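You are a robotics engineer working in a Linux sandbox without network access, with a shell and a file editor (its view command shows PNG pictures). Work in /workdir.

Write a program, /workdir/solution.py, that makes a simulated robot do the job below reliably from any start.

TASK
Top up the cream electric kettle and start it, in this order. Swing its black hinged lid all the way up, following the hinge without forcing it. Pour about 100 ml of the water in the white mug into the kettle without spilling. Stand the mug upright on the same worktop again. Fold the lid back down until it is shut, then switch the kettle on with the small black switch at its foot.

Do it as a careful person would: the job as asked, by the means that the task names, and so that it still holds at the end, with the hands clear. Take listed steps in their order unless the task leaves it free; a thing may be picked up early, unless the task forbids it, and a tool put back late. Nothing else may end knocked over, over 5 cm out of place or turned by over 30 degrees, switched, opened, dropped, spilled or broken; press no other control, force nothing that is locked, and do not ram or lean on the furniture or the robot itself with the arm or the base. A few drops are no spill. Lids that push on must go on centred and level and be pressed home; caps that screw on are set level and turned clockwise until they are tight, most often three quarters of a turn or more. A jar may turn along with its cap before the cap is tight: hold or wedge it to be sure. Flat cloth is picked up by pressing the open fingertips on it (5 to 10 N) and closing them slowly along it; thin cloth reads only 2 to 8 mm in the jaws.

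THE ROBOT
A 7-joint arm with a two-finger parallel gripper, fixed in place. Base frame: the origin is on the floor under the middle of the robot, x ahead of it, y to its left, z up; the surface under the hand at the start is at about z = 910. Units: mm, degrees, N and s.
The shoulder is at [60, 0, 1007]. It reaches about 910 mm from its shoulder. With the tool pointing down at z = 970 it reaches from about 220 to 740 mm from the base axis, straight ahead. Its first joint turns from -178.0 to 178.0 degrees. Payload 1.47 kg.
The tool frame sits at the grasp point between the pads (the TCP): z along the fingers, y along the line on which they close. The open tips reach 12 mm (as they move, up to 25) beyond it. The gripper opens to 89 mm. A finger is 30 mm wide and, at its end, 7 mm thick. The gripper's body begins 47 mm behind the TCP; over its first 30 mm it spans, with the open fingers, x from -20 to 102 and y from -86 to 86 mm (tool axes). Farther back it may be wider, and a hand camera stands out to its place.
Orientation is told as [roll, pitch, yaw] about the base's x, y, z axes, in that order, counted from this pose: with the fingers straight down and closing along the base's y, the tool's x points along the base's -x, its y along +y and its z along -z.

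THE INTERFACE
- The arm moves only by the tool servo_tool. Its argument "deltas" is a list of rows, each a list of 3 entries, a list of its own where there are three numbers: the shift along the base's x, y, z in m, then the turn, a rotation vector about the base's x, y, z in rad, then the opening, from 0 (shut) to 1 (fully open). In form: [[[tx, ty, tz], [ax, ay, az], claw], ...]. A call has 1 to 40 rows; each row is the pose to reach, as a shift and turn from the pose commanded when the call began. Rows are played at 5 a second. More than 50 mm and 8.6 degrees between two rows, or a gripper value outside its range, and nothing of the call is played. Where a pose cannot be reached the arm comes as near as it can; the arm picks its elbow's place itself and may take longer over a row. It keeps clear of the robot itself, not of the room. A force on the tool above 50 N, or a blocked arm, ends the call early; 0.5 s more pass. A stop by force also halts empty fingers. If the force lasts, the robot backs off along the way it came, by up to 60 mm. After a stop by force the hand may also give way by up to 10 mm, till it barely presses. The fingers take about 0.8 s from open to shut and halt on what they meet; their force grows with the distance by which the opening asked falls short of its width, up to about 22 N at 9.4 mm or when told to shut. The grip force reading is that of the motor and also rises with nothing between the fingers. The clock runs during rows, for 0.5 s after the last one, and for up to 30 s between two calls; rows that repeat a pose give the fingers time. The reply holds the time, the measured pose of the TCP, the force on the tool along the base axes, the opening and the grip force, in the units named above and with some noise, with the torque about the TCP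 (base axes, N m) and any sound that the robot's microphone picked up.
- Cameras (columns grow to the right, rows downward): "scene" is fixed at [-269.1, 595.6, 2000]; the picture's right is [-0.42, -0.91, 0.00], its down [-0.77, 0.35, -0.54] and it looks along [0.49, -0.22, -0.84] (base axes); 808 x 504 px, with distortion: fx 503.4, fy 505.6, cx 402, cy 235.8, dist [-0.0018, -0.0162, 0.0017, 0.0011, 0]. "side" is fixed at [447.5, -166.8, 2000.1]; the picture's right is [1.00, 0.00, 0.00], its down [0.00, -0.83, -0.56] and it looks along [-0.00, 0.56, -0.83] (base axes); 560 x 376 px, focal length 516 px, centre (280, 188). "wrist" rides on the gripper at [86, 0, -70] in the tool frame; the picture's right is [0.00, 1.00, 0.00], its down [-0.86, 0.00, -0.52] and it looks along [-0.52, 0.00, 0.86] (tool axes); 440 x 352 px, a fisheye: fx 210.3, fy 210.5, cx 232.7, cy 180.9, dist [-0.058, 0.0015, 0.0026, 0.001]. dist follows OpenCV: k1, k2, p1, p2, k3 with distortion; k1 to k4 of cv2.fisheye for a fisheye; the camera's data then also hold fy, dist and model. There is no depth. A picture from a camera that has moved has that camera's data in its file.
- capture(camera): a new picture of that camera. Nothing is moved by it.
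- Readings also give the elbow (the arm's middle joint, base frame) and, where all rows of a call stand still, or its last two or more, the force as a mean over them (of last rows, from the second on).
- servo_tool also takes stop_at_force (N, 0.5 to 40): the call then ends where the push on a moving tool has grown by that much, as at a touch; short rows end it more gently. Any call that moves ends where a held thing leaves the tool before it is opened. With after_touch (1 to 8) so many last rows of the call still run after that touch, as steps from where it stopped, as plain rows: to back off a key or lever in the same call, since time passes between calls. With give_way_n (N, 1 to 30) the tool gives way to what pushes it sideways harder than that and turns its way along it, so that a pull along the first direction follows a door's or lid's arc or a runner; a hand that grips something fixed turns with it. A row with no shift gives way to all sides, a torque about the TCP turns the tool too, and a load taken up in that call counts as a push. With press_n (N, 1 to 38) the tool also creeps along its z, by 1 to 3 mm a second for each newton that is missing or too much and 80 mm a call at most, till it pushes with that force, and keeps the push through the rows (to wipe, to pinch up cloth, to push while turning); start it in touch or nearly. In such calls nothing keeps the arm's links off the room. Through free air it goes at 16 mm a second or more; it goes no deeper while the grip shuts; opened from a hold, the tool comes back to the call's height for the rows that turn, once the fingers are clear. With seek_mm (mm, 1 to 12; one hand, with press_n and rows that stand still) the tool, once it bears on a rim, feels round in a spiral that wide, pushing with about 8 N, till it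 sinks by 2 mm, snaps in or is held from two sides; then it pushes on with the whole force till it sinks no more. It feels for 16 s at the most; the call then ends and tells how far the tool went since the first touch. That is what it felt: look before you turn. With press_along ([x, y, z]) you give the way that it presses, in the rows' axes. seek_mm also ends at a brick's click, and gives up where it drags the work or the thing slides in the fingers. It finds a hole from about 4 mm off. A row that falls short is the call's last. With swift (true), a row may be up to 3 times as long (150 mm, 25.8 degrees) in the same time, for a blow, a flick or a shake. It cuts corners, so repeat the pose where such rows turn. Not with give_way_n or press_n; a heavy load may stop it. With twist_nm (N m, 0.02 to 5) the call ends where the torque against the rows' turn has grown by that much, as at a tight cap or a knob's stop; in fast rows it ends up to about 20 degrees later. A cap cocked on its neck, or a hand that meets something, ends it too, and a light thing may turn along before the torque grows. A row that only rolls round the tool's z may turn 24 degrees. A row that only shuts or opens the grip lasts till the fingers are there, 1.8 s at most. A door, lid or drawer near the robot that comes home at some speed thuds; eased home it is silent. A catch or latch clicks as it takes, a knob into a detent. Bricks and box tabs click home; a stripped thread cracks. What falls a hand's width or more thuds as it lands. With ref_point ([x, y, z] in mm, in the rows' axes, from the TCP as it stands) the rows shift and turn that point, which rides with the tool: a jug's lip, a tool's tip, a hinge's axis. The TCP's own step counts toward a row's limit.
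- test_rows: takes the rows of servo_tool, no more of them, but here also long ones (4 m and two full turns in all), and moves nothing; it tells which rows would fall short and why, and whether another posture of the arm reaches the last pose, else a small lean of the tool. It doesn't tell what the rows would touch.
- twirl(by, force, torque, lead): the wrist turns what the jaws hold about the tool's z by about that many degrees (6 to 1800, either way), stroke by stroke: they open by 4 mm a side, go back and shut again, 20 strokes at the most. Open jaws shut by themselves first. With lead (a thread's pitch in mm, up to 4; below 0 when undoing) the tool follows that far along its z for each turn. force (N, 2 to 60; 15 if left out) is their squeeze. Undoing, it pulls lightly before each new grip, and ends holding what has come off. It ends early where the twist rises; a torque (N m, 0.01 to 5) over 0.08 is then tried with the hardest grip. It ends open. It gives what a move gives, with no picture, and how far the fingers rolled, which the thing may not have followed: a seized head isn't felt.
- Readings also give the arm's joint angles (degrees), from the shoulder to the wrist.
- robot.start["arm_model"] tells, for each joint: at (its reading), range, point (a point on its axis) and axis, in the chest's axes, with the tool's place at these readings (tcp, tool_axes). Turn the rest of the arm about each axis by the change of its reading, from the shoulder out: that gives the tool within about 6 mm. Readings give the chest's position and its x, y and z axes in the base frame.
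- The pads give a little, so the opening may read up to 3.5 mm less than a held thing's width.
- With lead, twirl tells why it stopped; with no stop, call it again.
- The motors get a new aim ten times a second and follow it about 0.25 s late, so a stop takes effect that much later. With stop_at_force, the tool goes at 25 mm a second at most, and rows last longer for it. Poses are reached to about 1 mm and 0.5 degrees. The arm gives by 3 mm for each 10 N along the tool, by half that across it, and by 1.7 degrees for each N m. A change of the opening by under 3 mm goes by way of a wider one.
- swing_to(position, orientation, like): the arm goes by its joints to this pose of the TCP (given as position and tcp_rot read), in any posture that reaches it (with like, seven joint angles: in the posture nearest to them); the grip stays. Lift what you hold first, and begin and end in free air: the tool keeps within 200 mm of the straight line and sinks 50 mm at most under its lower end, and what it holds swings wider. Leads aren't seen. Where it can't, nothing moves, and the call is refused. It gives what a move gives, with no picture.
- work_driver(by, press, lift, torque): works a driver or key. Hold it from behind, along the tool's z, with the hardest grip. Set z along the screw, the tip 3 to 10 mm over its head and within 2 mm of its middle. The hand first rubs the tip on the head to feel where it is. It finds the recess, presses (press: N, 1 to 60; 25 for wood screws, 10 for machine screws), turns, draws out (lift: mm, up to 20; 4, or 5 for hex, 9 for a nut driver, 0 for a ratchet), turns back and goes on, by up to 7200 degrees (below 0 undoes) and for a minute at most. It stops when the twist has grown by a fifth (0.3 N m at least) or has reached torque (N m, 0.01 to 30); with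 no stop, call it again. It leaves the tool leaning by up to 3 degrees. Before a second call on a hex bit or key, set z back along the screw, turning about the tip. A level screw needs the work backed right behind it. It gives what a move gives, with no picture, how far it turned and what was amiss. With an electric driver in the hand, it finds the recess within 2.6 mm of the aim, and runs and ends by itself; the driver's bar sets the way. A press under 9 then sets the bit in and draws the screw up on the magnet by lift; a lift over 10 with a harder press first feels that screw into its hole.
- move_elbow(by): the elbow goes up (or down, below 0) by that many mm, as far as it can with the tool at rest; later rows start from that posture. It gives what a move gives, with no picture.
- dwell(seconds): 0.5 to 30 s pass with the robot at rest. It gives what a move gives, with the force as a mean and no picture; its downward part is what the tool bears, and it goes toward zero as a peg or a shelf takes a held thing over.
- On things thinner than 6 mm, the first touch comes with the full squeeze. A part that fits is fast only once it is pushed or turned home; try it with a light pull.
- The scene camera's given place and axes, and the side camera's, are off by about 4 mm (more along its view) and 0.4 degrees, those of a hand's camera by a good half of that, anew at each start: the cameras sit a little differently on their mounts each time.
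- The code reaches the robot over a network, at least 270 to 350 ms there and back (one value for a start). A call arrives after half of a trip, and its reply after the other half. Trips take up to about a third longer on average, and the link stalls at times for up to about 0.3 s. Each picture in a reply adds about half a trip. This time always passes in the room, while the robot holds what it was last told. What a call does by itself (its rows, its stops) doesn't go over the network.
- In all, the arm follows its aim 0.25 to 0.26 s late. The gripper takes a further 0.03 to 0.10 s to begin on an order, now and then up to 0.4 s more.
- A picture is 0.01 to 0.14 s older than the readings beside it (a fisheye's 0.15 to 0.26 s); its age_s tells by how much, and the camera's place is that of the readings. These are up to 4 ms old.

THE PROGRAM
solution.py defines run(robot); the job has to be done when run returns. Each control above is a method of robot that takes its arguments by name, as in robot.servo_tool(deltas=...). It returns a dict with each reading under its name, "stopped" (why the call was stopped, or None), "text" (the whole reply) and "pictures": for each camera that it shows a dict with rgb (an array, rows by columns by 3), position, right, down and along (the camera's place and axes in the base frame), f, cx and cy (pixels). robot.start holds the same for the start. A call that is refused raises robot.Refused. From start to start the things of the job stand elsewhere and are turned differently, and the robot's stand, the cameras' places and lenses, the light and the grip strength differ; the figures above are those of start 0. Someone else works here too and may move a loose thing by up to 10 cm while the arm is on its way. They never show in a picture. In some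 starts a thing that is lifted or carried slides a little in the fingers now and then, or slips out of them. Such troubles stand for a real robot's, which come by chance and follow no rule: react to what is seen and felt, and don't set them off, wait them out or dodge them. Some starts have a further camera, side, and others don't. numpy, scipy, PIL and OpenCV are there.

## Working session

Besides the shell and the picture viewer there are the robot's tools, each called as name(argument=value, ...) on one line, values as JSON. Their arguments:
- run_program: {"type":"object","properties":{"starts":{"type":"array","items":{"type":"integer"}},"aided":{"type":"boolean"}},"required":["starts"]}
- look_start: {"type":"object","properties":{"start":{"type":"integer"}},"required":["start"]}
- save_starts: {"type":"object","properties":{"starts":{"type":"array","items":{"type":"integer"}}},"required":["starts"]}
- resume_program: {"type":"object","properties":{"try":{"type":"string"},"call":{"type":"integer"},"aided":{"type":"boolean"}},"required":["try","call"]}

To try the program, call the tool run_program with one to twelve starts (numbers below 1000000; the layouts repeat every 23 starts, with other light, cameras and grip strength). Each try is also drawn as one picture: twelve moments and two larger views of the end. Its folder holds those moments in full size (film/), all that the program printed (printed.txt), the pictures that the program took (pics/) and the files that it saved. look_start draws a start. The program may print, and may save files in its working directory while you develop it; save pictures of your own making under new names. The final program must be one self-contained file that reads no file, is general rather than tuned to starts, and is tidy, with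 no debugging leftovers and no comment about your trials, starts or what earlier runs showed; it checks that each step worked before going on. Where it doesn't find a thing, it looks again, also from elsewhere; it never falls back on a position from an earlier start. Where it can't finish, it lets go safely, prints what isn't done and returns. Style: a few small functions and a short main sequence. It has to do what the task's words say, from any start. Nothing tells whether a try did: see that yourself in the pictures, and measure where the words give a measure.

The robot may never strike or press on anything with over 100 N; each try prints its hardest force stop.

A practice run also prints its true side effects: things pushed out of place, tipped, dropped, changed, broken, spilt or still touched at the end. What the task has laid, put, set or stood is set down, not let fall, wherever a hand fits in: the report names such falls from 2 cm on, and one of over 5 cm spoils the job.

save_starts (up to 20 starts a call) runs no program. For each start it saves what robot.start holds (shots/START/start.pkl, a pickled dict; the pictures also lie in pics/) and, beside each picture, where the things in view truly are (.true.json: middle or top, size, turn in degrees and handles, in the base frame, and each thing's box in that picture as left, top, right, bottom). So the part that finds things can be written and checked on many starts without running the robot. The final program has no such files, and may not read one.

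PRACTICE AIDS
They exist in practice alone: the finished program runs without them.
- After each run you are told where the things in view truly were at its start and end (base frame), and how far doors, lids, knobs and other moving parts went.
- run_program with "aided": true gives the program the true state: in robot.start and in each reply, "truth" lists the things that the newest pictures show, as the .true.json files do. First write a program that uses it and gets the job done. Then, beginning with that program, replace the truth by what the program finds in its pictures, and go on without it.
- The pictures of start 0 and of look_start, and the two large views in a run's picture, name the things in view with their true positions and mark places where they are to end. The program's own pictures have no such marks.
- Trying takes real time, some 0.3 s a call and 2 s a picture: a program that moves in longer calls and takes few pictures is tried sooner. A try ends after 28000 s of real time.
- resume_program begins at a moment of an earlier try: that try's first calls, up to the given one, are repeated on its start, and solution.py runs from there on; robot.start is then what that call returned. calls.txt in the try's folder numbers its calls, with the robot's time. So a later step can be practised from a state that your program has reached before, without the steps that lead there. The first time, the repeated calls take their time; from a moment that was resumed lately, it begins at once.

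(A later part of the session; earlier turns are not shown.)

run_program(starts=[9,14,26,6,32,1,2,3,4,8,20,22], aided=true)

```text
start 9: the program crashed; ended at 8 s after 4 calls; force stops 0; side effects: none; picture: runs/011_start9/film.png
truly, at the start (base frame, mm): kettle lid middle [731.0, 24.0, 1125.0], turned to -0.0 degrees (shut 0.0, open 82.0); white mug middle [405.0, 54.0, 957.0], turned 128.0 degrees; kettle middle [730.0, -4.0, 1024.0], turned -90.0 degrees; right wash counter worktop top [638.0, 127.0, 910.0], turned -90.0 degrees; kettle switch middle [633.0, -28.0, 948.0], turned to 0.0 degrees (shut 0.0, open 14.0)
truly, at the end (base frame, mm): kettle lid middle [731.0, 24.0, 1125.0], turned to -0.0 degrees (shut 0.0, open 82.0); white mug middle [405.0, 54.0, 957.0], turned 128.0 degrees; kettle middle [730.0, -4.0, 1024.0], turned -90.0 degrees; right wash counter worktop top [638.0, 127.0, 910.0], turned -90.0 degrees; kettle switch middle [633.0, -28.0, 948.0], turned to 0.0 degrees (shut 0.0, open 14.0); teaspoon middle [450.0, -130.0, 917.0], turned 0.0 degrees; striped dish cloth middle [472.0, 278.0, 911.0]; kettle base middle [730.0, 28.0, 921.0], turned -90.0 degrees
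truly, parts that move: kettle lid turns from 0 (shut) to 82 (open) degrees: -0 at the start, -0 to -0 on the way, -0 at the end; kettle switch turns from 0 (shut) to 14 (open) degrees: 0 at the start, 0 to 0 on the way, 0 at the end
start t 0.0 [319.8, -21.5, 1331.0] err [0. 0. 0.] 0.0 q [-121  -42   32   61   42  149  122] F [-0.1, 0.4, -0.1] w 88.8 0.0 
roll t 2.3 [320.1, -22.1, 1331.1] err [ 0.3 -0.6  0.1] 0.3 q [-82 -27  36  66  22 134  25] F [0.1, -0.8, -0.1] w 88.8 0.1 
elbow t 4.2 [319.8, -21.7, 1331.1] err [ 0.  -0.2  0.1] 0.1 q [-28 -17  14  68   5 129  46] F [-0.1, -0.2, 0.4] w 88.8 0.1 
    | out of reach, approached as far as the arm can: row 1
hub t 7.1 [469.5, 28.2, 1279.4] err [-0.5  0.7 -0.6] 0.1 q [-10 -37   9 116   7  59  -2] F [-0.7, 0.9, 0.9] w 88.8 0.0 
Traceback (most recent call last):
  File "solution.py", line 54, in run
    arm.go(K-260*hd(ky+90)+370*UP,tool(ky+90,48),tag='hub'); M,h=mug_truth(arm)
                                                                 ~~~~~~~~~^^^^^
  File "solution.py", line 47, in mug_truth
    m=truth(arm.snap())['white mug']; M=np.array(m['centre'])-18*hd(m['yaw']); M[2]=TOP; print('MUG',M.tolist(),m['yaw'],m['centre'])
            ~~~~~~~~^^
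  File "solution.py", line 44, in snap
    s.take(o,'snap'); return o
    ~~~~~~^^^^^^^^^^
  File "solution.py", line 17, in take
    s.o=o; s.p=np.array(o['position']); s.R=Rot.from_euler('xyz',o['tcp_rot'],degrees=True).as_matrix()@DOWN_POSE; s.q=o['joint angles']
                        ~^^^^^^^^^^^^
KeyError: 'position'

start 14: the program crashed; ended at 7 s after 4 calls; force stops 0; side effects: none; picture: runs/011_start14/film.png
truly, at the start (base frame, mm): kettle lid middle [499.0, 534.0, 1125.0], turned to -0.0 degrees (shut 0.0, open 82.0); white mug middle [331.0, 373.0, 957.0], turned -64.0 degrees; kettle middle [518.0, 514.0, 1024.0], turned -45.0 degrees; right wash counter worktop top [361.0, 541.0, 910.0], turned -45.0 degrees; kettle switch middle [467.0, 429.0, 948.0], turned to 0.0 degrees (shut 0.0, open 14.0)
truly, at the end (base frame, mm): kettle lid middle [499.0, 534.0, 1125.0], turned to -0.0 degrees (shut 0.0, open 82.0); white mug middle [331.0, 373.0, 957.0], turned -64.0 degrees; kettle middle [518.0, 514.0, 1024.0], turned -45.0 degrees; right wash counter worktop top [361.0, 541.0, 910.0], turned -45.0 degrees; kettle switch middle [467.0, 429.0, 948.0], turned to 0.0 degrees (shut 0.0, open 14.0); teaspoon middle [410.0, 226.0, 917.0], turned 45.0 degrees; striped dish cloth middle [137.0, 530.0, 911.0]; kettle base middle [496.0, 536.0, 921.0], turned -45.0 degrees
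truly, parts that move: kettle lid turns from 0 (shut) to 82 (open) degrees: -0 at the start, -0 to -0 on the way, -0 at the end; kettle switch turns from 0 (shut) to 14 (open) degrees: 0 at the start, 0 to 0 on the way, 0 at the end
start t 0.0 [24.3, 319.8, 1330.7] err [0. 0. 0.] 0.0 q [ 25  28 125  53 -34 138 -54] F [0.1, 0.7, -0.1] w 88.9 0.1 
roll t 1.5 [23.7, 319.3, 1330.6] err [-0.6 -0.5 -0.1] 0.5 q [ 10  19 120  55 -22 133  -9] F [0.8, 0.4, 0.1] w 88.9 0.0 
elbow t 2.8 [23.8, 319.3, 1330.2] err [-0.5 -0.5 -0.5] 0.3 q [  1  15 121  56 -17 131 -14] F [1.0, 0.4, -0.7] w 88.9 0.1 
    | out of reach, approached as far as the arm can: row 1
hub t 6.2 [310.7, 352.2, 1280.5] err [-1.18 -0.23  0.5 ] 0.2 q [-43  51 146 108 -63  88  49] F [-0.6, -0.1, 0.5] w 88.9 0.1 
Traceback (most recent call last):
  File "solution.py", line 54, in run
    arm.go(K-260*hd(ky+90)+370*UP,tool(ky+90,48),tag='hub'); M,h=mug_truth(arm)
                                                                 ~~~~~~~~~^^^^^
  File "solution.py", line 47, in mug_truth
    m=truth(arm.snap())['white mug']; M=np.array(m['centre'])-18*hd(m['yaw']); M[2]=TOP; print('MUG',M.tolist(),m['yaw'],m['centre'])
            ~~~~~~~~^^
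  File "solution.py", line 44, in snap
    s.take(o,'snap'); return o
    ~~~~~~^^^^^^^^^^
  File "solution.py", line 17, in take
    s.o=o; s.p=np.array(o['position']); s.R=Rot.from_euler('xyz',o['tcp_rot'],degrees=True).as_matrix()@DOWN_POSE; s.q=o['joint angles']
                        ~^^^^^^^^^^^^
KeyError: 'position'

start 26: the program crashed; ended at 8 s after 4 calls; force stops 0; side effects: none; picture: runs/011_start26/film.png
truly, at the start (base frame, mm): kettle lid middle [534.0, 499.0, 1125.0], turned to -0.0 degrees (shut 0.0, open 82.0); white mug middle [321.0, 336.0, 957.0], turned -149.0 degrees; kettle middle [554.0, 479.0, 1024.0], turned -45.0 degrees; right wash counter worktop top [396.0, 506.0, 910.0], turned -45.0 degrees; kettle switch middle [503.0, 393.0, 948.0], turned to 0.0 degrees (shut 0.0, open 14.0)
truly, at the end (base frame, mm): kettle lid middle [534.0, 499.0, 1125.0], turned to -0.0 degrees (shut 0.0, open 82.0); white mug middle [321.0, 336.0, 957.0], turned -149.0 degrees; kettle middle [554.0, 479.0, 1024.0], turned -45.0 degrees; right wash counter worktop top [396.0, 506.0, 910.0], turned -45.0 degrees; kettle switch middle [503.0, 393.0, 948.0], turned to 0.0 degrees (shut 0.0, open 14.0); teaspoon middle [445.0, 191.0, 917.0], turned 45.0 degrees; striped dish cloth middle [172.0, 495.0, 911.0]; kettle base middle [532.0, 501.0, 921.0], turned -45.0 degrees
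truly, parts that move: kettle lid turns from 0 (shut) to 82 (open) degrees: -0 at the start, -0 to -0 on the way, -0 at the end; kettle switch turns from 0 (shut) to 14 (open) degrees: 0 at the start, 0 to 0 on the way, 0 at the end
start t 0.0 [320.4, 14.0, 1330.9] err [0. 0. 0.] 0.0 q [-103  -38   35   63   37  144  137] F [-0.1, -0.5, 0.7] w 88.9 0.0 
roll t 2.4 [320.5, 14.1, 1330.9] err [0.1 0.1 0. ] 0.2 q [-57 -23  32  67  16 132  26] F [0.9, -0.4, 0.4] w 88.9 0.1 
elbow t 3.8 [320.3, 14.0, 1330.9] err [-0.1  0.   0. ] 0.2 q [-38 -19  23  68  10 130  34] F [0.4, 0.4, -0.1] w 88.9 0.1 
    | out of reach, approached as far as the arm can: row 1
hub t 7.4 [346.8, 317.6, 1279.4] err [-1.08  0.17 -0.6 ] 0.1 q [ -1 -42  28 113  33  65 -21] F [-0.4, 0.0, 0.0] w 88.9 0.1 
Traceback (most recent call last):
  File "solution.py", line 54, in run
    arm.go(K-260*hd(ky+90)+370*UP,tool(ky+90,48),tag='hub'); M,h=mug_truth(arm)
                                                                 ~~~~~~~~~^^^^^
  File "solution.py", line 47, in mug_truth
    m=truth(arm.snap())['white mug']; M=np.array(m['centre'])-18*hd(m['yaw']); M[2]=TOP; print('MUG',M.tolist(),m['yaw'],m['centre'])
            ~~~~~~~~^^
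  File "solution.py", line 44, in snap
    s.take(o,'snap'); return o
    ~~~~~~^^^^^^^^^^
  File "solution.py", line 17, in take
    s.o=o; s.p=np.array(o['position']); s.R=Rot.from_euler('xyz',o['tcp_rot'],degrees=True).as_matrix()@DOWN_POSE; s.q=o['joint angles']
                        ~^^^^^^^^^^^^
KeyError: 'position'

start 6: the program crashed; ended at 7 s after 4 calls; force stops 0; side effects: none; picture: runs/011_start6/film.png
truly, at the start (base frame, mm): kettle lid middle [535.0, 428.0, 1125.0], turned to -0.0 degrees (shut 0.0, open 82.0); white mug middle [427.0, 217.0, 957.0], turned -139.0 degrees; kettle middle [554.0, 408.0, 1024.0], turned -45.0 degrees; right wash counter worktop top [396.0, 435.0, 910.0], turned -45.0 degrees; kettle switch middle [503.0, 322.0, 948.0], turned to 0.0 degrees (shut 0.0, open 14.0)
truly, at the end (base frame, mm): kettle lid middle [535.0, 428.0, 1125.0], turned to -0.0 degrees (shut 0.0, open 82.0); white mug middle [427.0, 217.0, 957.0], turned -139.0 degrees; kettle middle [554.0, 408.0, 1024.0], turned -45.0 degrees; right wash counter worktop top [396.0, 435.0, 910.0], turned -45.0 degrees; kettle switch middle [503.0, 322.0, 948.0], turned to 0.0 degrees (shut 0.0, open 14.0); teaspoon middle [445.0, 120.0, 917.0], turned 45.0 degrees; striped dish cloth middle [172.0, 424.0, 911.0]; kettle base middle [532.0, 430.0, 921.0], turned -45.0 degrees
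truly, parts that move: kettle lid turns from 0 (shut) to 82 (open) degrees: -0 at the start, -0 to -0 on the way, -0 at the end; kettle switch turns from 0 (shut) to 14 (open) degrees: 0 at the start, 0 to 0 on the way, 0 at the end
start t 0.0 [320.1, 6.3, 1331.0] err [0. 0. 0.] 0.0 q [  91  -32  -37   65  -28  138 -143] F [0.0, 0.7, 0.3] w 88.9 0.0 
roll t 2.4 [319.8, 6.5, 1331.7] err [-0.3  0.2  0.7] 0.4 q [ 46 -20 -25  67 -11 130 -22] F [0.3, 0.6, 0.3] w 88.9 0.0 
elbow t 3.5 [319.7, 6.4, 1331.8] err [-0.4  0.1  0.8] 0.2 q [ 46 -20 -25  67 -11 130 -22] F [-0.9, 0.4, -0.1] w 88.9 0.0 
    | out of reach, approached as far as the arm can: row 1
hub t 5.9 [346.6, 247.6, 1280.2] err [-1.28  1.17  0.2 ] 0.1 q [ 50 -43  -6 119  -4  62   0] F [-0.1, 0.7, -0.3] w 88.9 0.1 
Traceback (most recent call last):
  File "solution.py", line 54, in run
    arm.go(K-260*hd(ky+90)+370*UP,tool(ky+90,48),tag='hub'); M,h=mug_truth(arm)
                                                                 ~~~~~~~~~^^^^^
  File "solution.py", line 47, in mug_truth
    m=truth(arm.snap())['white mug']; M=np.array(m['centre'])-18*hd(m['yaw']); M[2]=TOP; print('MUG',M.tolist(),m['yaw'],m['centre'])
            ~~~~~~~~^^
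  File "solution.py", line 44, in snap
    s.take(o,'snap'); return o
    ~~~~~~^^^^^^^^^^
  File "solution.py", line 17, in take
    s.o=o; s.p=np.array(o['position']); s.R=Rot.from_euler('xyz',o['tcp_rot'],degrees=True).as_matrix()@DOWN_POSE; s.q=o['joint angles']
                        ~^^^^^^^^^^^^
KeyError: 'position'

start 32: the program crashed; ended at 7 s after 4 calls; force stops 0; side effects: none; picture: runs/011_start32/film.png
truly, at the start (base frame, mm): kettle lid middle [731.0, 24.0, 1125.0], turned to -0.0 degrees (shut 0.0, open 82.0); white mug middle [405.0, 54.0, 957.0], turned 128.0 degrees; kettle middle [730.0, -4.0, 1024.0], turned -90.0 degrees; right wash counter worktop top [638.0, 127.0, 910.0], turned -90.0 degrees; kettle switch middle [633.0, -28.0, 948.0], turned to 0.0 degrees (shut 0.0, open 14.0)
truly, at the end (base frame, mm): kettle lid middle [731.0, 24.0, 1125.0], turned to -0.0 degrees (shut 0.0, open 82.0); white mug middle [405.0, 54.0, 957.0], turned 128.0 degrees; kettle middle [730.0, -4.0, 1024.0], turned -90.0 degrees; right wash counter worktop top [638.0, 127.0, 910.0], turned -90.0 degrees; kettle switch middle [633.0, -28.0, 948.0], turned to 0.0 degrees (shut 0.0, open 14.0); teaspoon middle [450.0, -130.0, 917.0], turned 0.0 degrees; striped dish cloth middle [472.0, 278.0, 911.0]; kettle base middle [730.0, 28.0, 921.0], turned -90.0 degrees
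truly, parts that move: kettle lid turns from 0 (shut) to 82 (open) degrees: -0 at the start, -0 to -0 on the way, -0 at the end; kettle switch turns from 0 (shut) to 14 (open) degrees: 0 at the start, 0 to 0 on the way, 0 at the end
start t 0.0 [252.4, -196.9, 1330.3] err [0. 0. 0.] 0.0 q [-42 -14  -2  66  -1 128 135] F [0.4, 0.6, -0.2] w 88.9 0.0 
roll t 2.4 [252.4, -196.5, 1330.3] err [0.  0.4 0. ] 0.2 q [-20 -15 -17  66  -6 129   5] F [-0.4, -0.7, -0.4] w 88.9 0.2 
elbow t 3.5 [252.5, -196.5, 1330.2] err [ 0.1  0.4 -0.1] 0.3 q [-20 -15 -16  66  -5 129   6] F [-0.5, -0.2, -0.1] w 88.9 0.0 
    | out of reach, approached as far as the arm can: row 1
hub t 6.2 [469.3, 30.1, 1282.6] err [-0.7  2.6  2.6] 0.1 q [ -4 -37   6 115   2  59   2] F [0.8, -0.2, 0.6] w 88.9 0.1 
Traceback (most recent call last):
  File "solution.py", line 54, in run
    arm.go(K-260*hd(ky+90)+370*UP,tool(ky+90,48),tag='hub'); M,h=mug_truth(arm)
                                                                 ~~~~~~~~~^^^^^
  File "solution.py", line 47, in mug_truth
    m=truth(arm.snap())['white mug']; M=np.array(m['centre'])-18*hd(m['yaw']); M[2]=TOP; print('MUG',M.tolist(),m['yaw'],m['centre'])
            ~~~~~~~~^^
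  File "solution.py", line 44, in snap
    s.take(o,'snap'); return o
    ~~~~~~^^^^^^^^^^
  File "solution.py", line 17, in take
    s.o=o; s.p=np.array(o['position']); s.R=Rot.from_euler('xyz',o['tcp_rot'],degrees=True).as_matrix()@DOWN_POSE; s.q=o['joint angles']
                        ~^^^^^^^^^^^^
KeyError: 'position'

start 1: the program crashed; ended at 6 s after 4 calls; force stops 0; side effects: none; picture: runs/011_start1/film.png
truly, at the start (base frame, mm): kettle lid middle [534.0, 499.0, 1125.0], turned to -0.0 degrees (shut 0.0, open 82.0); white mug middle [319.0, 284.0, 957.0], turned 100.0 degrees; kettle middle [554.0, 479.0, 1024.0], turned -45.0 degrees; right wash counter worktop top [396.0, 506.0, 910.0], turned -45.0 degrees; kettle switch middle [503.0, 393.0, 948.0], turned to 0.0 degrees (shut 0.0, open 14.0)
truly, at the end (base frame, mm): kettle lid middle [534.0, 499.0, 1125.0], turned to -0.0 degrees (shut 0.0, open 82.0); white mug middle [319.0, 284.0, 957.0], turned 100.0 degrees; kettle middle [554.0, 479.0, 1024.0], turned -45.0 degrees; right wash counter worktop top [396.0, 506.0, 910.0], turned -45.0 degrees; kettle switch middle [503.0, 393.0, 948.0], turned to 0.0 degrees (shut 0.0, open 14.0); teaspoon middle [445.0, 191.0, 917.0], turned 45.0 degrees; kettle base middle [532.0, 501.0, 921.0], turned -45.0 degrees; striped dish cloth middle [172.0, 495.0, 911.0]
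truly, parts that move: kettle lid turns from 0 (shut) to 82 (open) degrees: -0 at the start, -0 to -0 on the way, -0 at the end; kettle switch turns from 0 (shut) to 14 (open) degrees: 0 at the start, 0 to 0 on the way, 0 at the end
start t 0.0 [317.2, 45.7, 1331.0] err [0. 0. 0.] 0.0 q [  81  -25  -35   66  -20  133 -145] F [-0.5, 0.0, 0.0] w 88.6 0.1 
roll t 2.3 [317.9, 44.7, 1330.9] err [ 0.7 -1.  -0.1] 0.3 q [ 41 -18 -18  68  -7 129 -16] F [-0.2, 0.4, 0.8] w 88.6 0.1 
elbow t 3.5 [317.7, 44.5, 1330.9] err [ 0.5 -1.2 -0.1] 0.1 q [ 41 -18 -18  68  -7 130 -16] F [0.4, -0.6, 0.0] w 88.6 0.2 
    | out of reach, approached as far as the arm can: row 1
hub t 5.9 [349.0, 315.8, 1279.2] err [ 1.12 -1.63 -0.8 ] 0.2 q [ 46 -34   2 114  -1  58   3] F [0.5, -0.3, 0.0] w 88.6 0.0 
Traceback (most recent call last):
  File "solution.py", line 54, in run
    arm.go(K-260*hd(ky+90)+370*UP,tool(ky+90,48),tag='hub'); M,h=mug_truth(arm)
                                                                 ~~~~~~~~~^^^^^
  File "solution.py", line 47, in mug_truth
    m=truth(arm.snap())['white mug']; M=np.array(m['centre'])-18*hd(m['yaw']); M[2]=TOP; print('MUG',M.tolist(),m['yaw'],m['centre'])
            ~~~~~~~~^^
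  File "solution.py", line 44, in snap
    s.take(o,'snap'); return o
    ~~~~~~^^^^^^^^^^
  File "solution.py", line 17, in take
    s.o=o; s.p=np.array(o['position']); s.R=Rot.from_euler('xyz',o['tcp_rot'],degrees=True).as_matrix()@DOWN_POSE; s.q=o['joint angles']
                        ~^^^^^^^^^^^^
KeyError: 'position'

start 2: the program crashed; ended at 6 s after 4 calls; force stops 0; side effects: none; picture: runs/011_start2/film.png
truly, at the start (base frame, mm): kettle lid middle [605.0, 499.0, 1125.0], turned to -0.0 degrees (shut 0.0, open 82.0); white mug middle [352.0, 258.0, 957.0], turned -100.0 degrees; kettle middle [625.0, 479.0, 1024.0], turned -45.0 degrees; right wash counter worktop top [467.0, 506.0, 910.0], turned -45.0 degrees; kettle switch middle [573.0, 393.0, 948.0], turned to 0.0 degrees (shut 0.0, open 14.0)
truly, at the end (base frame, mm): kettle lid middle [605.0, 499.0, 1125.0], turned to -0.0 degrees (shut 0.0, open 82.0); white mug middle [352.0, 258.0, 957.0], turned -100.0 degrees; kettle middle [625.0, 479.0, 1024.0], turned -45.0 degrees; right wash counter worktop top [467.0, 506.0, 910.0], turned -45.0 degrees; kettle switch middle [573.0, 393.0, 948.0], turned to 0.0 degrees (shut 0.0, open 14.0); teaspoon middle [516.0, 191.0, 917.0], turned 45.0 degrees; kettle base middle [602.0, 501.0, 921.0], turned -45.0 degrees; striped dish cloth middle [243.0, 495.0, 911.0]
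truly, parts that move: kettle lid turns from 0 (shut) to 82 (open) degrees: -0 at the start, -0 to -0 on the way, -0 at the end; kettle switch turns from 0 (shut) to 14 (open) degrees: 0 at the start, 0 to 0 on the way, 0 at the end
start t 0.0 [242.2, 209.9, 1330.8] err [0. 0. 0.] 0.0 q [  44  -14    3   65    1  128 -132] F [0.1, 0.0, 0.0] w 88.8 0.0 
roll t 2.4 [241.3, 209.4, 1331.1] err [-0.9 -0.5  0.3] 0.4 q [ 23 -15  17  66   6 128  -5] F [-0.1, 0.7, 0.2] w 88.8 0.0 
elbow t 3.5 [241.6, 209.6, 1330.9] err [-0.6 -0.3  0.1] 0.2 q [ 23 -15  17  66   6 128  -5] F [0.1, 0.4, -0.6] w 88.8 0.1 
    | out of reach, approached as far as the arm can: row 1
hub t 5.8 [419.0, 315.1, 1280.1] err [ 0.12 -2.33  0.1 ] 0.3 q [ 22 -25  12 107  14  56 -13] F [0.7, 1.0, -0.2] w 88.8 0.0 
Traceback (most recent call last):
  File "solution.py", line 54, in run
    arm.go(K-260*hd(ky+90)+370*UP,tool(ky+90,48),tag='hub'); M,h=mug_truth(arm)
                                                                 ~~~~~~~~~^^^^^
  File "solution.py", line 47, in mug_truth
    m=truth(arm.snap())['white mug']; M=np.array(m['centre'])-18*hd(m['yaw']); M[2]=TOP; print('MUG',M.tolist(),m['yaw'],m['centre'])
            ~~~~~~~~^^
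  File "solution.py", line 44, in snap
    s.take(o,'snap'); return o
    ~~~~~~^^^^^^^^^^
  File "solution.py", line 17, in take
    s.o=o; s.p=np.array(o['position']); s.R=Rot.from_euler('xyz',o['tcp_rot'],degrees=True).as_matrix()@DOWN_POSE; s.q=o['joint angles']
                        ~^^^^^^^^^^^^
KeyError: 'position'

start 3: the program crashed; ended at 6 s after 4 calls; force stops 0; side effects: none; picture: runs/011_start3/film.png
truly, at the start (base frame, mm): kettle lid middle [534.0, 499.0, 1125.0], turned to -0.0 degrees (shut 0.0, open 82.0); white mug middle [321.0, 336.0, 957.0], turned -149.0 degrees; kettle middle [554.0, 479.0, 1024.0], turned -45.0 degrees; right wash counter worktop top [396.0, 506.0, 910.0], turned -45.0 degrees; kettle switch middle [503.0, 393.0, 948.0], turned to 0.0 degrees (shut 0.0, open 14.0); teaspoon middle [445.0, 191.0, 917.0], turned 45.0 degrees
truly, at the end (base frame, mm): kettle lid middle [534.0, 499.0, 1125.0], turned to -0.0 degrees (shut 0.0, open 82.0); white mug middle [321.0, 336.0, 957.0], turned -149.0 degrees; kettle middle [554.0, 479.0, 1024.0], turned -45.0 degrees; right wash counter worktop top [396.0, 506.0, 910.0], turned -45.0 degrees; kettle switch middle [503.0, 393.0, 948.0], turned to 0.0 degrees (shut 0.0, open 14.0); teaspoon middle [445.0, 191.0, 917.0], turned 45.0 degrees; kettle base middle [532.0, 501.0, 921.0], turned -45.0 degrees; striped dish cloth middle [172.0, 495.0, 911.0]
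truly, parts that move: kettle lid turns from 0 (shut) to 82 (open) degrees: -0 at the start, -0 to -0 on the way, -0 at the end; kettle switch turns from 0 (shut) to 14 (open) degrees: 0 at the start, 0 to 0 on the way, 0 at the end
start t 0.0 [329.0, 212.4, 1330.9] err [0. 0. 0.] 0.0 q [  32    0    6   51    0  130 -142] F [0.0, -0.7, 0.1] w 88.5 0.1 
roll t 2.3 [329.4, 212.8, 1330.9] err [0.4 0.4 0. ] 0.4 q [ 30   0   8  51   0 129   0] F [-0.3, 0.1, -0.3] w 88.5 0.0 
elbow t 3.4 [329.4, 212.8, 1331.0] err [0.4 0.4 0.1] 0.2 q [ 30   0   8  51   0 129   0] F [-0.7, 0.2, -0.1] w 88.5 0.1 
    | out of reach, approached as far as the arm can: row 1
hub t 5.6 [347.6, 317.4, 1279.7] err [-0.28 -0.03 -0.3 ] 0.1 q [ 34 -34   9 114   7  58  -3] F [0.3, -0.1, 0.1] w 88.5 0.1 
Traceback (most recent call last):
  File "solution.py", line 54, in run
    arm.go(K-260*hd(ky+90)+370*UP,tool(ky+90,48),tag='hub'); M,h=mug_truth(arm)
                                                                 ~~~~~~~~~^^^^^
  File "solution.py", line 47, in mug_truth
    m=truth(arm.snap())['white mug']; M=np.array(m['centre'])-18*hd(m['yaw']); M[2]=TOP; print('MUG',M.tolist(),m['yaw'],m['centre'])
            ~~~~~~~~^^
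  File "solution.py", line 44, in snap
    s.take(o,'snap'); return o
    ~~~~~~^^^^^^^^^^
  File "solution.py", line 17, in take
    s.o=o; s.p=np.array(o['position']); s.R=Rot.from_euler('xyz',o['tcp_rot'],degrees=True).as_matrix()@DOWN_POSE; s.q=o['joint angles']
                        ~^^^^^^^^^^^^
KeyError: 'position'

start 4: the program crashed; ended at 7 s after 4 calls; force stops 0; side effects: none; picture: runs/011_start4/film.png
truly, at the start (base frame, mm): kettle lid middle [499.0, 463.0, 1125.0], turned to -0.0 degrees (shut 0.0, open 82.0); white mug middle [278.0, 209.0, 957.0], turned -61.0 degrees; kettle middle [519.0, 443.0, 1024.0], turned -45.0 degrees; right wash counter worktop top [361.0, 471.0, 910.0], turned -45.0 degrees; kettle switch middle [467.0, 358.0, 948.0], turned to 0.0 degrees (shut 0.0, open 14.0)
truly, at the end (base frame, mm): kettle lid middle [499.0, 463.0, 1125.0], turned to -0.0 degrees (shut 0.0, open 82.0); white mug middle [278.0, 209.0, 957.0], turned -61.0 degrees; kettle middle [519.0, 443.0, 1024.0], turned -45.0 degrees; right wash counter worktop top [361.0, 471.0, 910.0], turned -45.0 degrees; kettle switch middle [467.0, 358.0, 948.0], turned to 0.0 degrees (shut 0.0, open 14.0); teaspoon middle [410.0, 156.0, 917.0], turned 45.0 degrees; kettle base middle [496.0, 465.0, 921.0], turned -45.0 degrees; striped dish cloth middle [137.0, 460.0, 911.0]
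truly, parts that move: kettle lid turns from 0 (shut) to 82 (open) degrees: -0 at the start, -0 to -0 on the way, -0 at the end; kettle switch turns from 0 (shut) to 14 (open) degrees: 0 at the start, 0 to 0 on the way, 0 at the end
start t 0.0 [163.7, 275.6, 1330.7] err [0. 0. 0.] 0.0 q [  70  -11   -1   62    0  128 -110] F [0.3, 0.3, -0.8] w 89.0 0.0 
roll t 2.4 [163.6, 275.5, 1330.9] err [-0.1 -0.1  0.2] 0.3 q [ 55 -11  11  62   2 129  -2] F [-0.2, -0.1, -0.3] w 89.0 0.2 
elbow t 3.5 [163.7, 275.5, 1330.9] err [ 0.  -0.1  0.2] 0.2 q [ 55 -11  10  62   2 129  -3] F [0.6, -0.6, 0.3] w 89.0 0.1 
    | out of reach, approached as far as the arm can: row 1
hub t 6.0 [312.9, 281.9, 1280.2] err [0.02 0.47 0.2 ] 0.2 q [ 48 -42   1 119  -2  61   4] F [0.0, 0.6, -0.7] w 89.0 0.0 
Traceback (most recent call last):
  File "solution.py", line 54, in run
    arm.go(K-260*hd(ky+90)+370*UP,tool(ky+90,48),tag='hub'); M,h=mug_truth(arm)
                                                                 ~~~~~~~~~^^^^^
  File "solution.py", line 47, in mug_truth
    m=truth(arm.snap())['white mug']; M=np.array(m['centre'])-18*hd(m['yaw']); M[2]=TOP; print('MUG',M.tolist(),m['yaw'],m['centre'])
            ~~~~~~~~^^
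  File "solution.py", line 44, in snap
    s.take(o,'snap'); return o
    ~~~~~~^^^^^^^^^^
  File "solution.py", line 17, in take
    s.o=o; s.p=np.array(o['position']); s.R=Rot.from_euler('xyz',o['tcp_rot'],degrees=True).as_matrix()@DOWN_POSE; s.q=o['joint angles']
                        ~^^^^^^^^^^^^
KeyError: 'position'

start 8: the program crashed; ended at 7 s after 4 calls; force stops 0; side effects: none; picture: runs/011_start8/film.png
truly, at the start (base frame, mm): kettle lid middle [534.0, 569.0, 1125.0], turned to -0.0 degrees (shut 0.0, open 82.0); white mug middle [305.0, 319.0, 957.0], turned -103.0 degrees; kettle middle [554.0, 549.0, 1024.0], turned -45.0 degrees; right wash counter worktop top [396.0, 577.0, 910.0], turned -45.0 degrees; kettle switch middle [503.0, 464.0, 948.0], turned to 0.0 degrees (shut 0.0, open 14.0)
truly, at the end (base frame, mm): kettle lid middle [534.0, 569.0, 1125.0], turned to -0.0 degrees (shut 0.0, open 82.0); white mug middle [305.0, 319.0, 957.0], turned -103.0 degrees; kettle middle [554.0, 549.0, 1024.0], turned -45.0 degrees; right wash counter worktop top [396.0, 577.0, 910.0], turned -45.0 degrees; kettle switch middle [503.0, 464.0, 948.0], turned to 0.0 degrees (shut 0.0, open 14.0); teaspoon middle [445.0, 262.0, 917.0], turned 45.0 degrees; kettle base middle [532.0, 572.0, 921.0], turned -45.0 degrees; striped dish cloth middle [172.0, 566.0, 911.0]
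truly, parts that move: kettle lid turns from 0 (shut) to 82 (open) degrees: -0 at the start, -0 to -0 on the way, -0 at the end; kettle switch turns from 0 (shut) to 14 (open) degrees: 0 at the start, 0 to 0 on the way, 0 at the end
start t 0.0 [188.8, 342.7, 1330.7] err [0. 0. 0.] 0.0 q [  73    6   -4   42    1  132 -111] F [-0.2, 1.2, 0.9] w 88.9 0.1 
roll t 2.4 [189.8, 342.6, 1330.4] err [ 1.  -0.1 -0.3] 0.3 q [ 75   7  -7  41   1 132   0] F [0.0, -0.2, -0.3] w 88.9 0.0 
elbow t 3.5 [189.5, 342.5, 1330.6] err [ 0.7 -0.2 -0.1] 0.2 q [ 75   7  -7  41   1 132   0] F [-0.2, 0.3, -0.6] w 88.9 0.0 
    | out of reach, approached as far as the arm can: row 1
hub t 6.0 [348.6, 386.8, 1279.4] err [ 0.72 -0.63 -0.6 ] 0.1 q [ 71 -24 -10 106 -17  57  19] F [-0.1, 0.7, 0.8] w 88.9 0.1 
Traceback (most recent call last):
  File "solution.py", line 54, in run
    arm.go(K-260*hd(ky+90)+370*UP,tool(ky+90,48),tag='hub'); M,h=mug_truth(arm)
                                                                 ~~~~~~~~~^^^^^
  File "solution.py", line 47, in mug_truth
    m=truth(arm.snap())['white mug']; M=np.array(m['centre'])-18*hd(m['yaw']); M[2]=TOP; print('MUG',M.tolist(),m['yaw'],m['centre'])
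            ~~~~~~~~^^
  File "solution.py", line 44, in snap
    s.take(o,'snap'); return o
    ~~~~~~^^^^^^^^^^
  File "solution.py", line 17, in take
    s.o=o; s.p=np.array(o['position']); s.R=Rot.from_euler('xyz',o['tcp_rot'],degrees=True).as_matrix()@DOWN_POSE; s.q=o['joint angles']
                        ~^^^^^^^^^^^^
KeyError: 'position'

start 20: the program crashed; ended at 7 s after 4 calls; force stops 0; side effects: none; picture: runs/011_start20/film.png
truly, at the start (base frame, mm): kettle lid middle [570.0, 463.0, 1125.0], turned to -0.0 degrees (shut 0.0, open 82.0); white mug middle [409.0, 375.0, 957.0], turned -112.0 degrees; kettle middle [589.0, 443.0, 1024.0], turned -45.0 degrees; right wash counter worktop top [432.0, 471.0, 910.0], turned -45.0 degrees; kettle switch middle [538.0, 358.0, 948.0], turned to 0.0 degrees (shut 0.0, open 14.0)
truly, at the end (base frame, mm): kettle lid middle [570.0, 463.0, 1125.0], turned to -0.0 degrees (shut 0.0, open 82.0); white mug middle [409.0, 375.0, 957.0], turned -112.0 degrees; kettle middle [589.0, 443.0, 1024.0], turned -45.0 degrees; right wash counter worktop top [432.0, 471.0, 910.0], turned -45.0 degrees; kettle switch middle [538.0, 358.0, 948.0], turned to 0.0 degrees (shut 0.0, open 14.0); teaspoon middle [481.0, 156.0, 917.0], turned 45.0 degrees; kettle base middle [567.0, 466.0, 921.0], turned -45.0 degrees; striped dish cloth middle [207.0, 460.0, 911.0]
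truly, parts that move: kettle lid turns from 0 (shut) to 82 (open) degrees: -0 at the start, -0 to -0 on the way, -0 at the end; kettle switch turns from 0 (shut) to 14 (open) degrees: 0 at the start, 0 to 0 on the way, 0 at the end
start t 0.0 [320.2, 11.9, 1330.9] err [0. 0. 0.] 0.0 q [  90  -31  -37   65  -27  137 -143] F [-0.3, 0.3, 0.0] w 88.8 0.0 
roll t 2.4 [320.3, 12.3, 1331.3] err [0.1 0.4 0.4] 0.2 q [ 45 -19 -24  67 -10 130 -21] F [-0.1, 0.0, -0.3] w 88.8 0.1 
elbow t 3.5 [320.3, 12.1, 1331.4] err [0.1 0.2 0.5] 0.2 q [ 45 -19 -24  67 -10 130 -21] F [0.1, 0.4, -0.1] w 88.8 0.1 
    | out of reach, approached as far as the arm can: row 1
hub t 6.2 [384.0, 282.1, 1279.6] err [ 1.12  0.67 -0.4 ] 0.3 q [ 51 -34  -7 114  -4  58  -1] F [0.4, 0.3, -0.8] w 88.8 0.0 
Traceback (most recent call last):
  File "solution.py", line 54, in run
    arm.go(K-260*hd(ky+90)+370*UP,tool(ky+90,48),tag='hub'); M,h=mug_truth(arm)
                                                                 ~~~~~~~~~^^^^^
  File "solution.py", line 47, in mug_truth
    m=truth(arm.snap())['white mug']; M=np.array(m['centre'])-18*hd(m['yaw']); M[2]=TOP; print('MUG',M.tolist(),m['yaw'],m['centre'])
            ~~~~~~~~^^
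  File "solution.py", line 44, in snap
    s.take(o,'snap'); return o
    ~~~~~~^^^^^^^^^^
  File "solution.py", line 17, in take
    s.o=o; s.p=np.array(o['position']); s.R=Rot.from_euler('xyz',o['tcp_rot'],degrees=True).as_matrix()@DOWN_POSE; s.q=o['joint angles']
                        ~^^^^^^^^^^^^
KeyError: 'position'

start 22: the program crashed; ended at 6 s after 4 calls; force stops 0; side effects: none; picture: runs/011_start22/film.png
truly, at the start (base frame, mm): kettle lid middle [499.0, 463.0, 1125.0], turned to -0.0 degrees (shut 0.0, open 82.0); white mug middle [340.0, 280.0, 957.0], turned -17.0 degrees; kettle middle [518.0, 443.0, 1024.0], turned -45.0 degrees; right wash counter worktop top [361.0, 471.0, 910.0], turned -45.0 degrees; kettle switch middle [467.0, 358.0, 948.0], turned to 0.0 degrees (shut 0.0, open 14.0)
truly, at the end (base frame, mm): kettle lid middle [499.0, 463.0, 1125.0], turned to -0.0 degrees (shut 0.0, open 82.0); white mug middle [340.0, 280.0, 957.0], turned -17.0 degrees; kettle middle [518.0, 443.0, 1024.0], turned -45.0 degrees; right wash counter worktop top [361.0, 471.0, 910.0], turned -45.0 degrees; kettle switch middle [467.0, 358.0, 948.0], turned to 0.0 degrees (shut 0.0, open 14.0); teaspoon middle [410.0, 156.0, 917.0], turned 45.0 degrees; striped dish cloth middle [137.0, 460.0, 911.0]; kettle base middle [496.0, 465.0, 921.0], turned -45.0 degrees
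truly, parts that move: kettle lid turns from 0 (shut) to 82 (open) degrees: -0 at the start, -0 to -0 on the way, -0 at the end; kettle switch turns from 0 (shut) to 14 (open) degrees: 0 at the start, 0 to 0 on the way, 0 at the end
start t 0.0 [275.6, 163.0, 1361.4] err [0. 0. 0.] 0.0 q [  44   -7   -5   49   -1  137 -142] F [-0.1, 0.8, 0.1] w 88.8 0.0 
roll t 2.4 [275.2, 162.2, 1361.0] err [-0.4 -0.8 -0.4] 0.4 q [ 31  -7   5  50   1 137  -1] F [-0.4, 0.6, 0.3] w 88.8 0.0 
elbow t 3.5 [275.1, 162.2, 1361.0] err [-0.5 -0.8 -0.4] 0.2 q [ 31  -7   5  50   1 137  -2] F [-0.3, 0.2, -1.0] w 88.8 0.1 
    | out of reach, approached as far as the arm can: row 1
hub t 5.8 [310.4, 279.6, 1281.0] err [-1.48 -1.83  1.  ] 0.1 q [ 36 -43   7 119   7  62  -3] F [0.3, 1.0, 0.5] w 88.8 0.0 
Traceback (most recent call last):
  File "solution.py", line 54, in run
    arm.go(K-260*hd(ky+90)+370*UP,tool(ky+90,48),tag='hub'); M,h=mug_truth(arm)
                                                                 ~~~~~~~~~^^^^^
  File "solution.py", line 47, in mug_truth
    m=truth(arm.snap())['white mug']; M=np.array(m['centre'])-18*hd(m['yaw']); M[2]=TOP; print('MUG',M.tolist(),m['yaw'],m['centre'])
            ~~~~~~~~^^
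  File "solution.py", line 44, in snap
    s.take(o,'snap'); return o
    ~~~~~~^^^^^^^^^^
  File "solution.py", line 17, in take
    s.o=o; s.p=np.array(o['position']); s.R=Rot.from_euler('xyz',o['tcp_rot'],degrees=True).as_matrix()@DOWN_POSE; s.q=o['joint angles']
                        ~^^^^^^^^^^^^
KeyError: 'position'
```

```bash
cd /workdir; ls -d --time-style=full-iso -l runs/*/ | cut -c30-
```

```text
 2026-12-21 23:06:55.557641710 +0000 runs/003_start0/
 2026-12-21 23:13:43.617655773 +0000 runs/004_start0/
 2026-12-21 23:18:38.269665928 +0000 runs/005_start0/
 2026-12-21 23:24:59.469679066 +0000 runs/006_start0/
 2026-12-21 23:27:59.817685282 +0000 runs/007_start0/
 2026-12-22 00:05:59.057763834 +0000 runs/008_start0/
 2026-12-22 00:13:54.173780209 +0000 runs/009_start0/
 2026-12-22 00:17:23.053787408 +0000 runs/010_start0/
 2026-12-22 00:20:50.049794542 +0000 runs/011_start1/
 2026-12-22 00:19:56.477792696 +0000 runs/011_start14/
 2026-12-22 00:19:55.141792650 +0000 runs/011_start2/
 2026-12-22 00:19:57.101792717 +0000 runs/011_start20/
 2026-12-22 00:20:50.929794572 +0000 runs/011_start22/
 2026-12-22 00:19:56.937792711 +0000 runs/011_start26/
 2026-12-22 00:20:49.017794506 +0000 runs/011_start3/
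 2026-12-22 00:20:24.653793667 +0000 runs/011_start32/
 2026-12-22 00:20:25.221793686 +0000 runs/011_start4/
 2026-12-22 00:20:50.741794566 +0000 runs/011_start6/
 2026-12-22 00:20:25.645793701 +0000 runs/011_start8/
 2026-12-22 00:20:25.869793709 +0000 runs/011_start9/
```

```bash
cd /workdir; ls; ls dev runs; cat dev/m2.py; echo ------; cat dev/x2.py
```

```text
dev
pics
runs
shots
solution.py
start0
dev:
base.py
bk.py
cam.py
e2.py
e3.py
e4.py
geo.py
kin0.py
m1.py
m2.py
mont.py
o1.py
o2.py
o3.py
o4.py
p1.py
p2.py
p3.py
p4.py
p5.py
p6.py
replay.py
scene_m0.png
scene_m1.png
scene_m2.png
scene_m3.png
sheet.py
t1.py
t2.py
t3.py
t4.py
t5.py
t6.py
t7.py
t8.py
table.py
v.png
v2.png
x1.py
x2.py

runs:
003_start0
004_start0
005_start0
006_start0
007_start0
008_start0
009_start0
010_start0
011_start1
011_start14
011_start2
011_start20
011_start22
011_start26
011_start3
011_start32
011_start4
011_start6
011_start8
011_start9
import numpy as np
from scipy.spatial.transform import Rotation as Rot
np.set_printoptions(precision=2,suppress=True,linewidth=160)
UP=np.array([0,0,1.]); DOWN_POSE=np.diag([-1.,1,-1]); ROLLED=np.diag([-1.,-1,1]); TOP=910.
def unit(v): return np.asarray(v,float)/np.linalg.norm(v)
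def rot(axis,deg): return Rot.from_rotvec(unit(axis)*np.radians(deg)).as_matrix()
def hd(az): return np.array([np.cos(np.radians(az)),np.sin(np.radians(az)),0])
def azimuth(v): return np.degrees(np.arctan2(v[1],v[0]))
def wrap(a): return (a+180)%360-180
def tool(az,dip):
    z=hd(az)*np.cos(np.radians(dip))-UP*np.sin(np.radians(dip)); y=hd(az-90)
    return np.column_stack([np.cross(y,z),y,z])
class Arm:
    def __init__(s,robot):
        s.r=robot; s.aim=None; s.take(robot.start,'start'); s.claw=1.0
    def take(s,o,tag):
        s.o=o; s.p=np.array(o['position']); s.R=Rot.from_euler('xyz',o['tcp_rot'],degrees=True).as_matrix()@DOWN_POSE; s.q=o['joint angles']
        if s.aim is None or o['stopped']: s.aim=(s.p,s.R)
        e=s.p-s.aim[0]; w=np.degrees(Rot.from_matrix(s.R@s.aim[1].T).magnitude())
        print(tag,'t',o['time'],o['position'],'err',e,round(w,1),'q',np.round(s.q).astype(int),'F',o.get('mean force') or o['wrist_force'],'w',o['gripper_width'],o['grasp_force'],o['stopped'] or '')
        if np.linalg.norm(e)>10 or w>5: s.aim=(s.p,s.R)
        known=('time','position','tcp_rot','wrist_','mean force','gripper_w','grasp_f','joint angles','elbow','chest','joints allow')
        for l in o['text'].split('\n'):
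            if not l.startswith(known): print('    |',l)
        return o
    def path(s,poses,claw=None,step=40,turn=8,settle=1,tag='path',**kw):
        if claw is not None: s.claw=claw
        dense=[]; p0,R0=s.aim
        for p,R in poses:
            w=Rot.from_matrix(R@R0.T).as_rotvec(); n=int(max(np.linalg.norm(p-p0)/step,np.degrees(np.linalg.norm(w))/turn))+1
            dense+=[(p0+(p-p0)*k/n,Rot.from_rotvec(w*k/n).as_matrix()@R0) for k in range(1,n+1)]; p0,R0=p,R
        dense+=dense[-1:]*settle
        for i in range(0,len(dense),40):
            part=dense[i:i+40]
            rows=[[((p-s.aim[0])/1000).tolist(),Rot.from_matrix(R@s.aim[1].T).as_rotvec().tolist(),s.claw] for p,R in part]
            s.aim=part[-1]; o=s.take(s.r.servo_tool(deltas=rows,**kw),tag)
            if o['stopped']: break
        return o
    def go(s,p,R=None,**kw): return s.path([(np.asarray(p,float),s.aim[1] if R is None else R)],**kw)
    def grip(s,claw): return s.go(s.aim[0],claw=claw,tag='grip')
    def dwell(s,t): return np.array(s.take(s.r.dwell(seconds=t),'dwell')['mean force'])
    def snap(s,*cams):
        for c in cams or ('wrist',): o=s.r.capture(camera=c)
        s.take(o,'snap'); return o
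def truth(o): return {t['name']:t for t in o.get('truth',[])}
------
def mug_truth(arm):
    m=truth(arm.snap())['white mug']; M=np.array(m['centre'])-18*hd(m['yaw']); M[2]=TOP; print('MUG',M.tolist(),m['yaw'],m['centre'])
    return M,m['yaw']
def run(robot):
    arm=Arm(robot); T=truth(robot.start); k=T['kettle']; ky=k['yaw']; K=np.array(k['centre'])-31.5*hd(ky); K[2]=TOP
    j=arm.q[6]; p,R=arm.aim
    arm.path([(p,rot(R[:,2],-j*k/4)@R) for k in(1,2,3,4)],turn=22,settle=0,tag='roll')
    arm.take(arm.r.move_elbow(by=300),'elbow')
    arm.go(K-260*hd(ky+90)+370*UP,tool(ky+90,48),tag='hub'); M,h=mug_truth(arm)
    if abs(arm.q[2])>30: arm.take(arm.r.move_elbow(by=300),'elbow')
    R=tool(ky+100,32); g=K+rot(UP,ky)@[-13.5,0,238]-R@[-9.5,0,13.5]
    arm.go(g-80*R[:,2]+20*UP,R,claw=0.5,tag='pre'); arm.snap()
    rad=azimuth(M-[60,0,0]); left=hd(rad+90)
    arm.path([(K-240*hd(ky+90)+300*UP,tool(ky+90,60)),(M+180*UP-40*hd(rad)+110*left,tool(rad,72))],claw=1,tag='left'); M,h=mug_truth(arm)
    arm.go(M+180*UP-40*hd(rad)-110*left,tag='right'); M,h=mug_truth(arm)
    arm.go(M+150*UP,tool(rad,90),tag='over'); M,h=mug_truth(arm)
```

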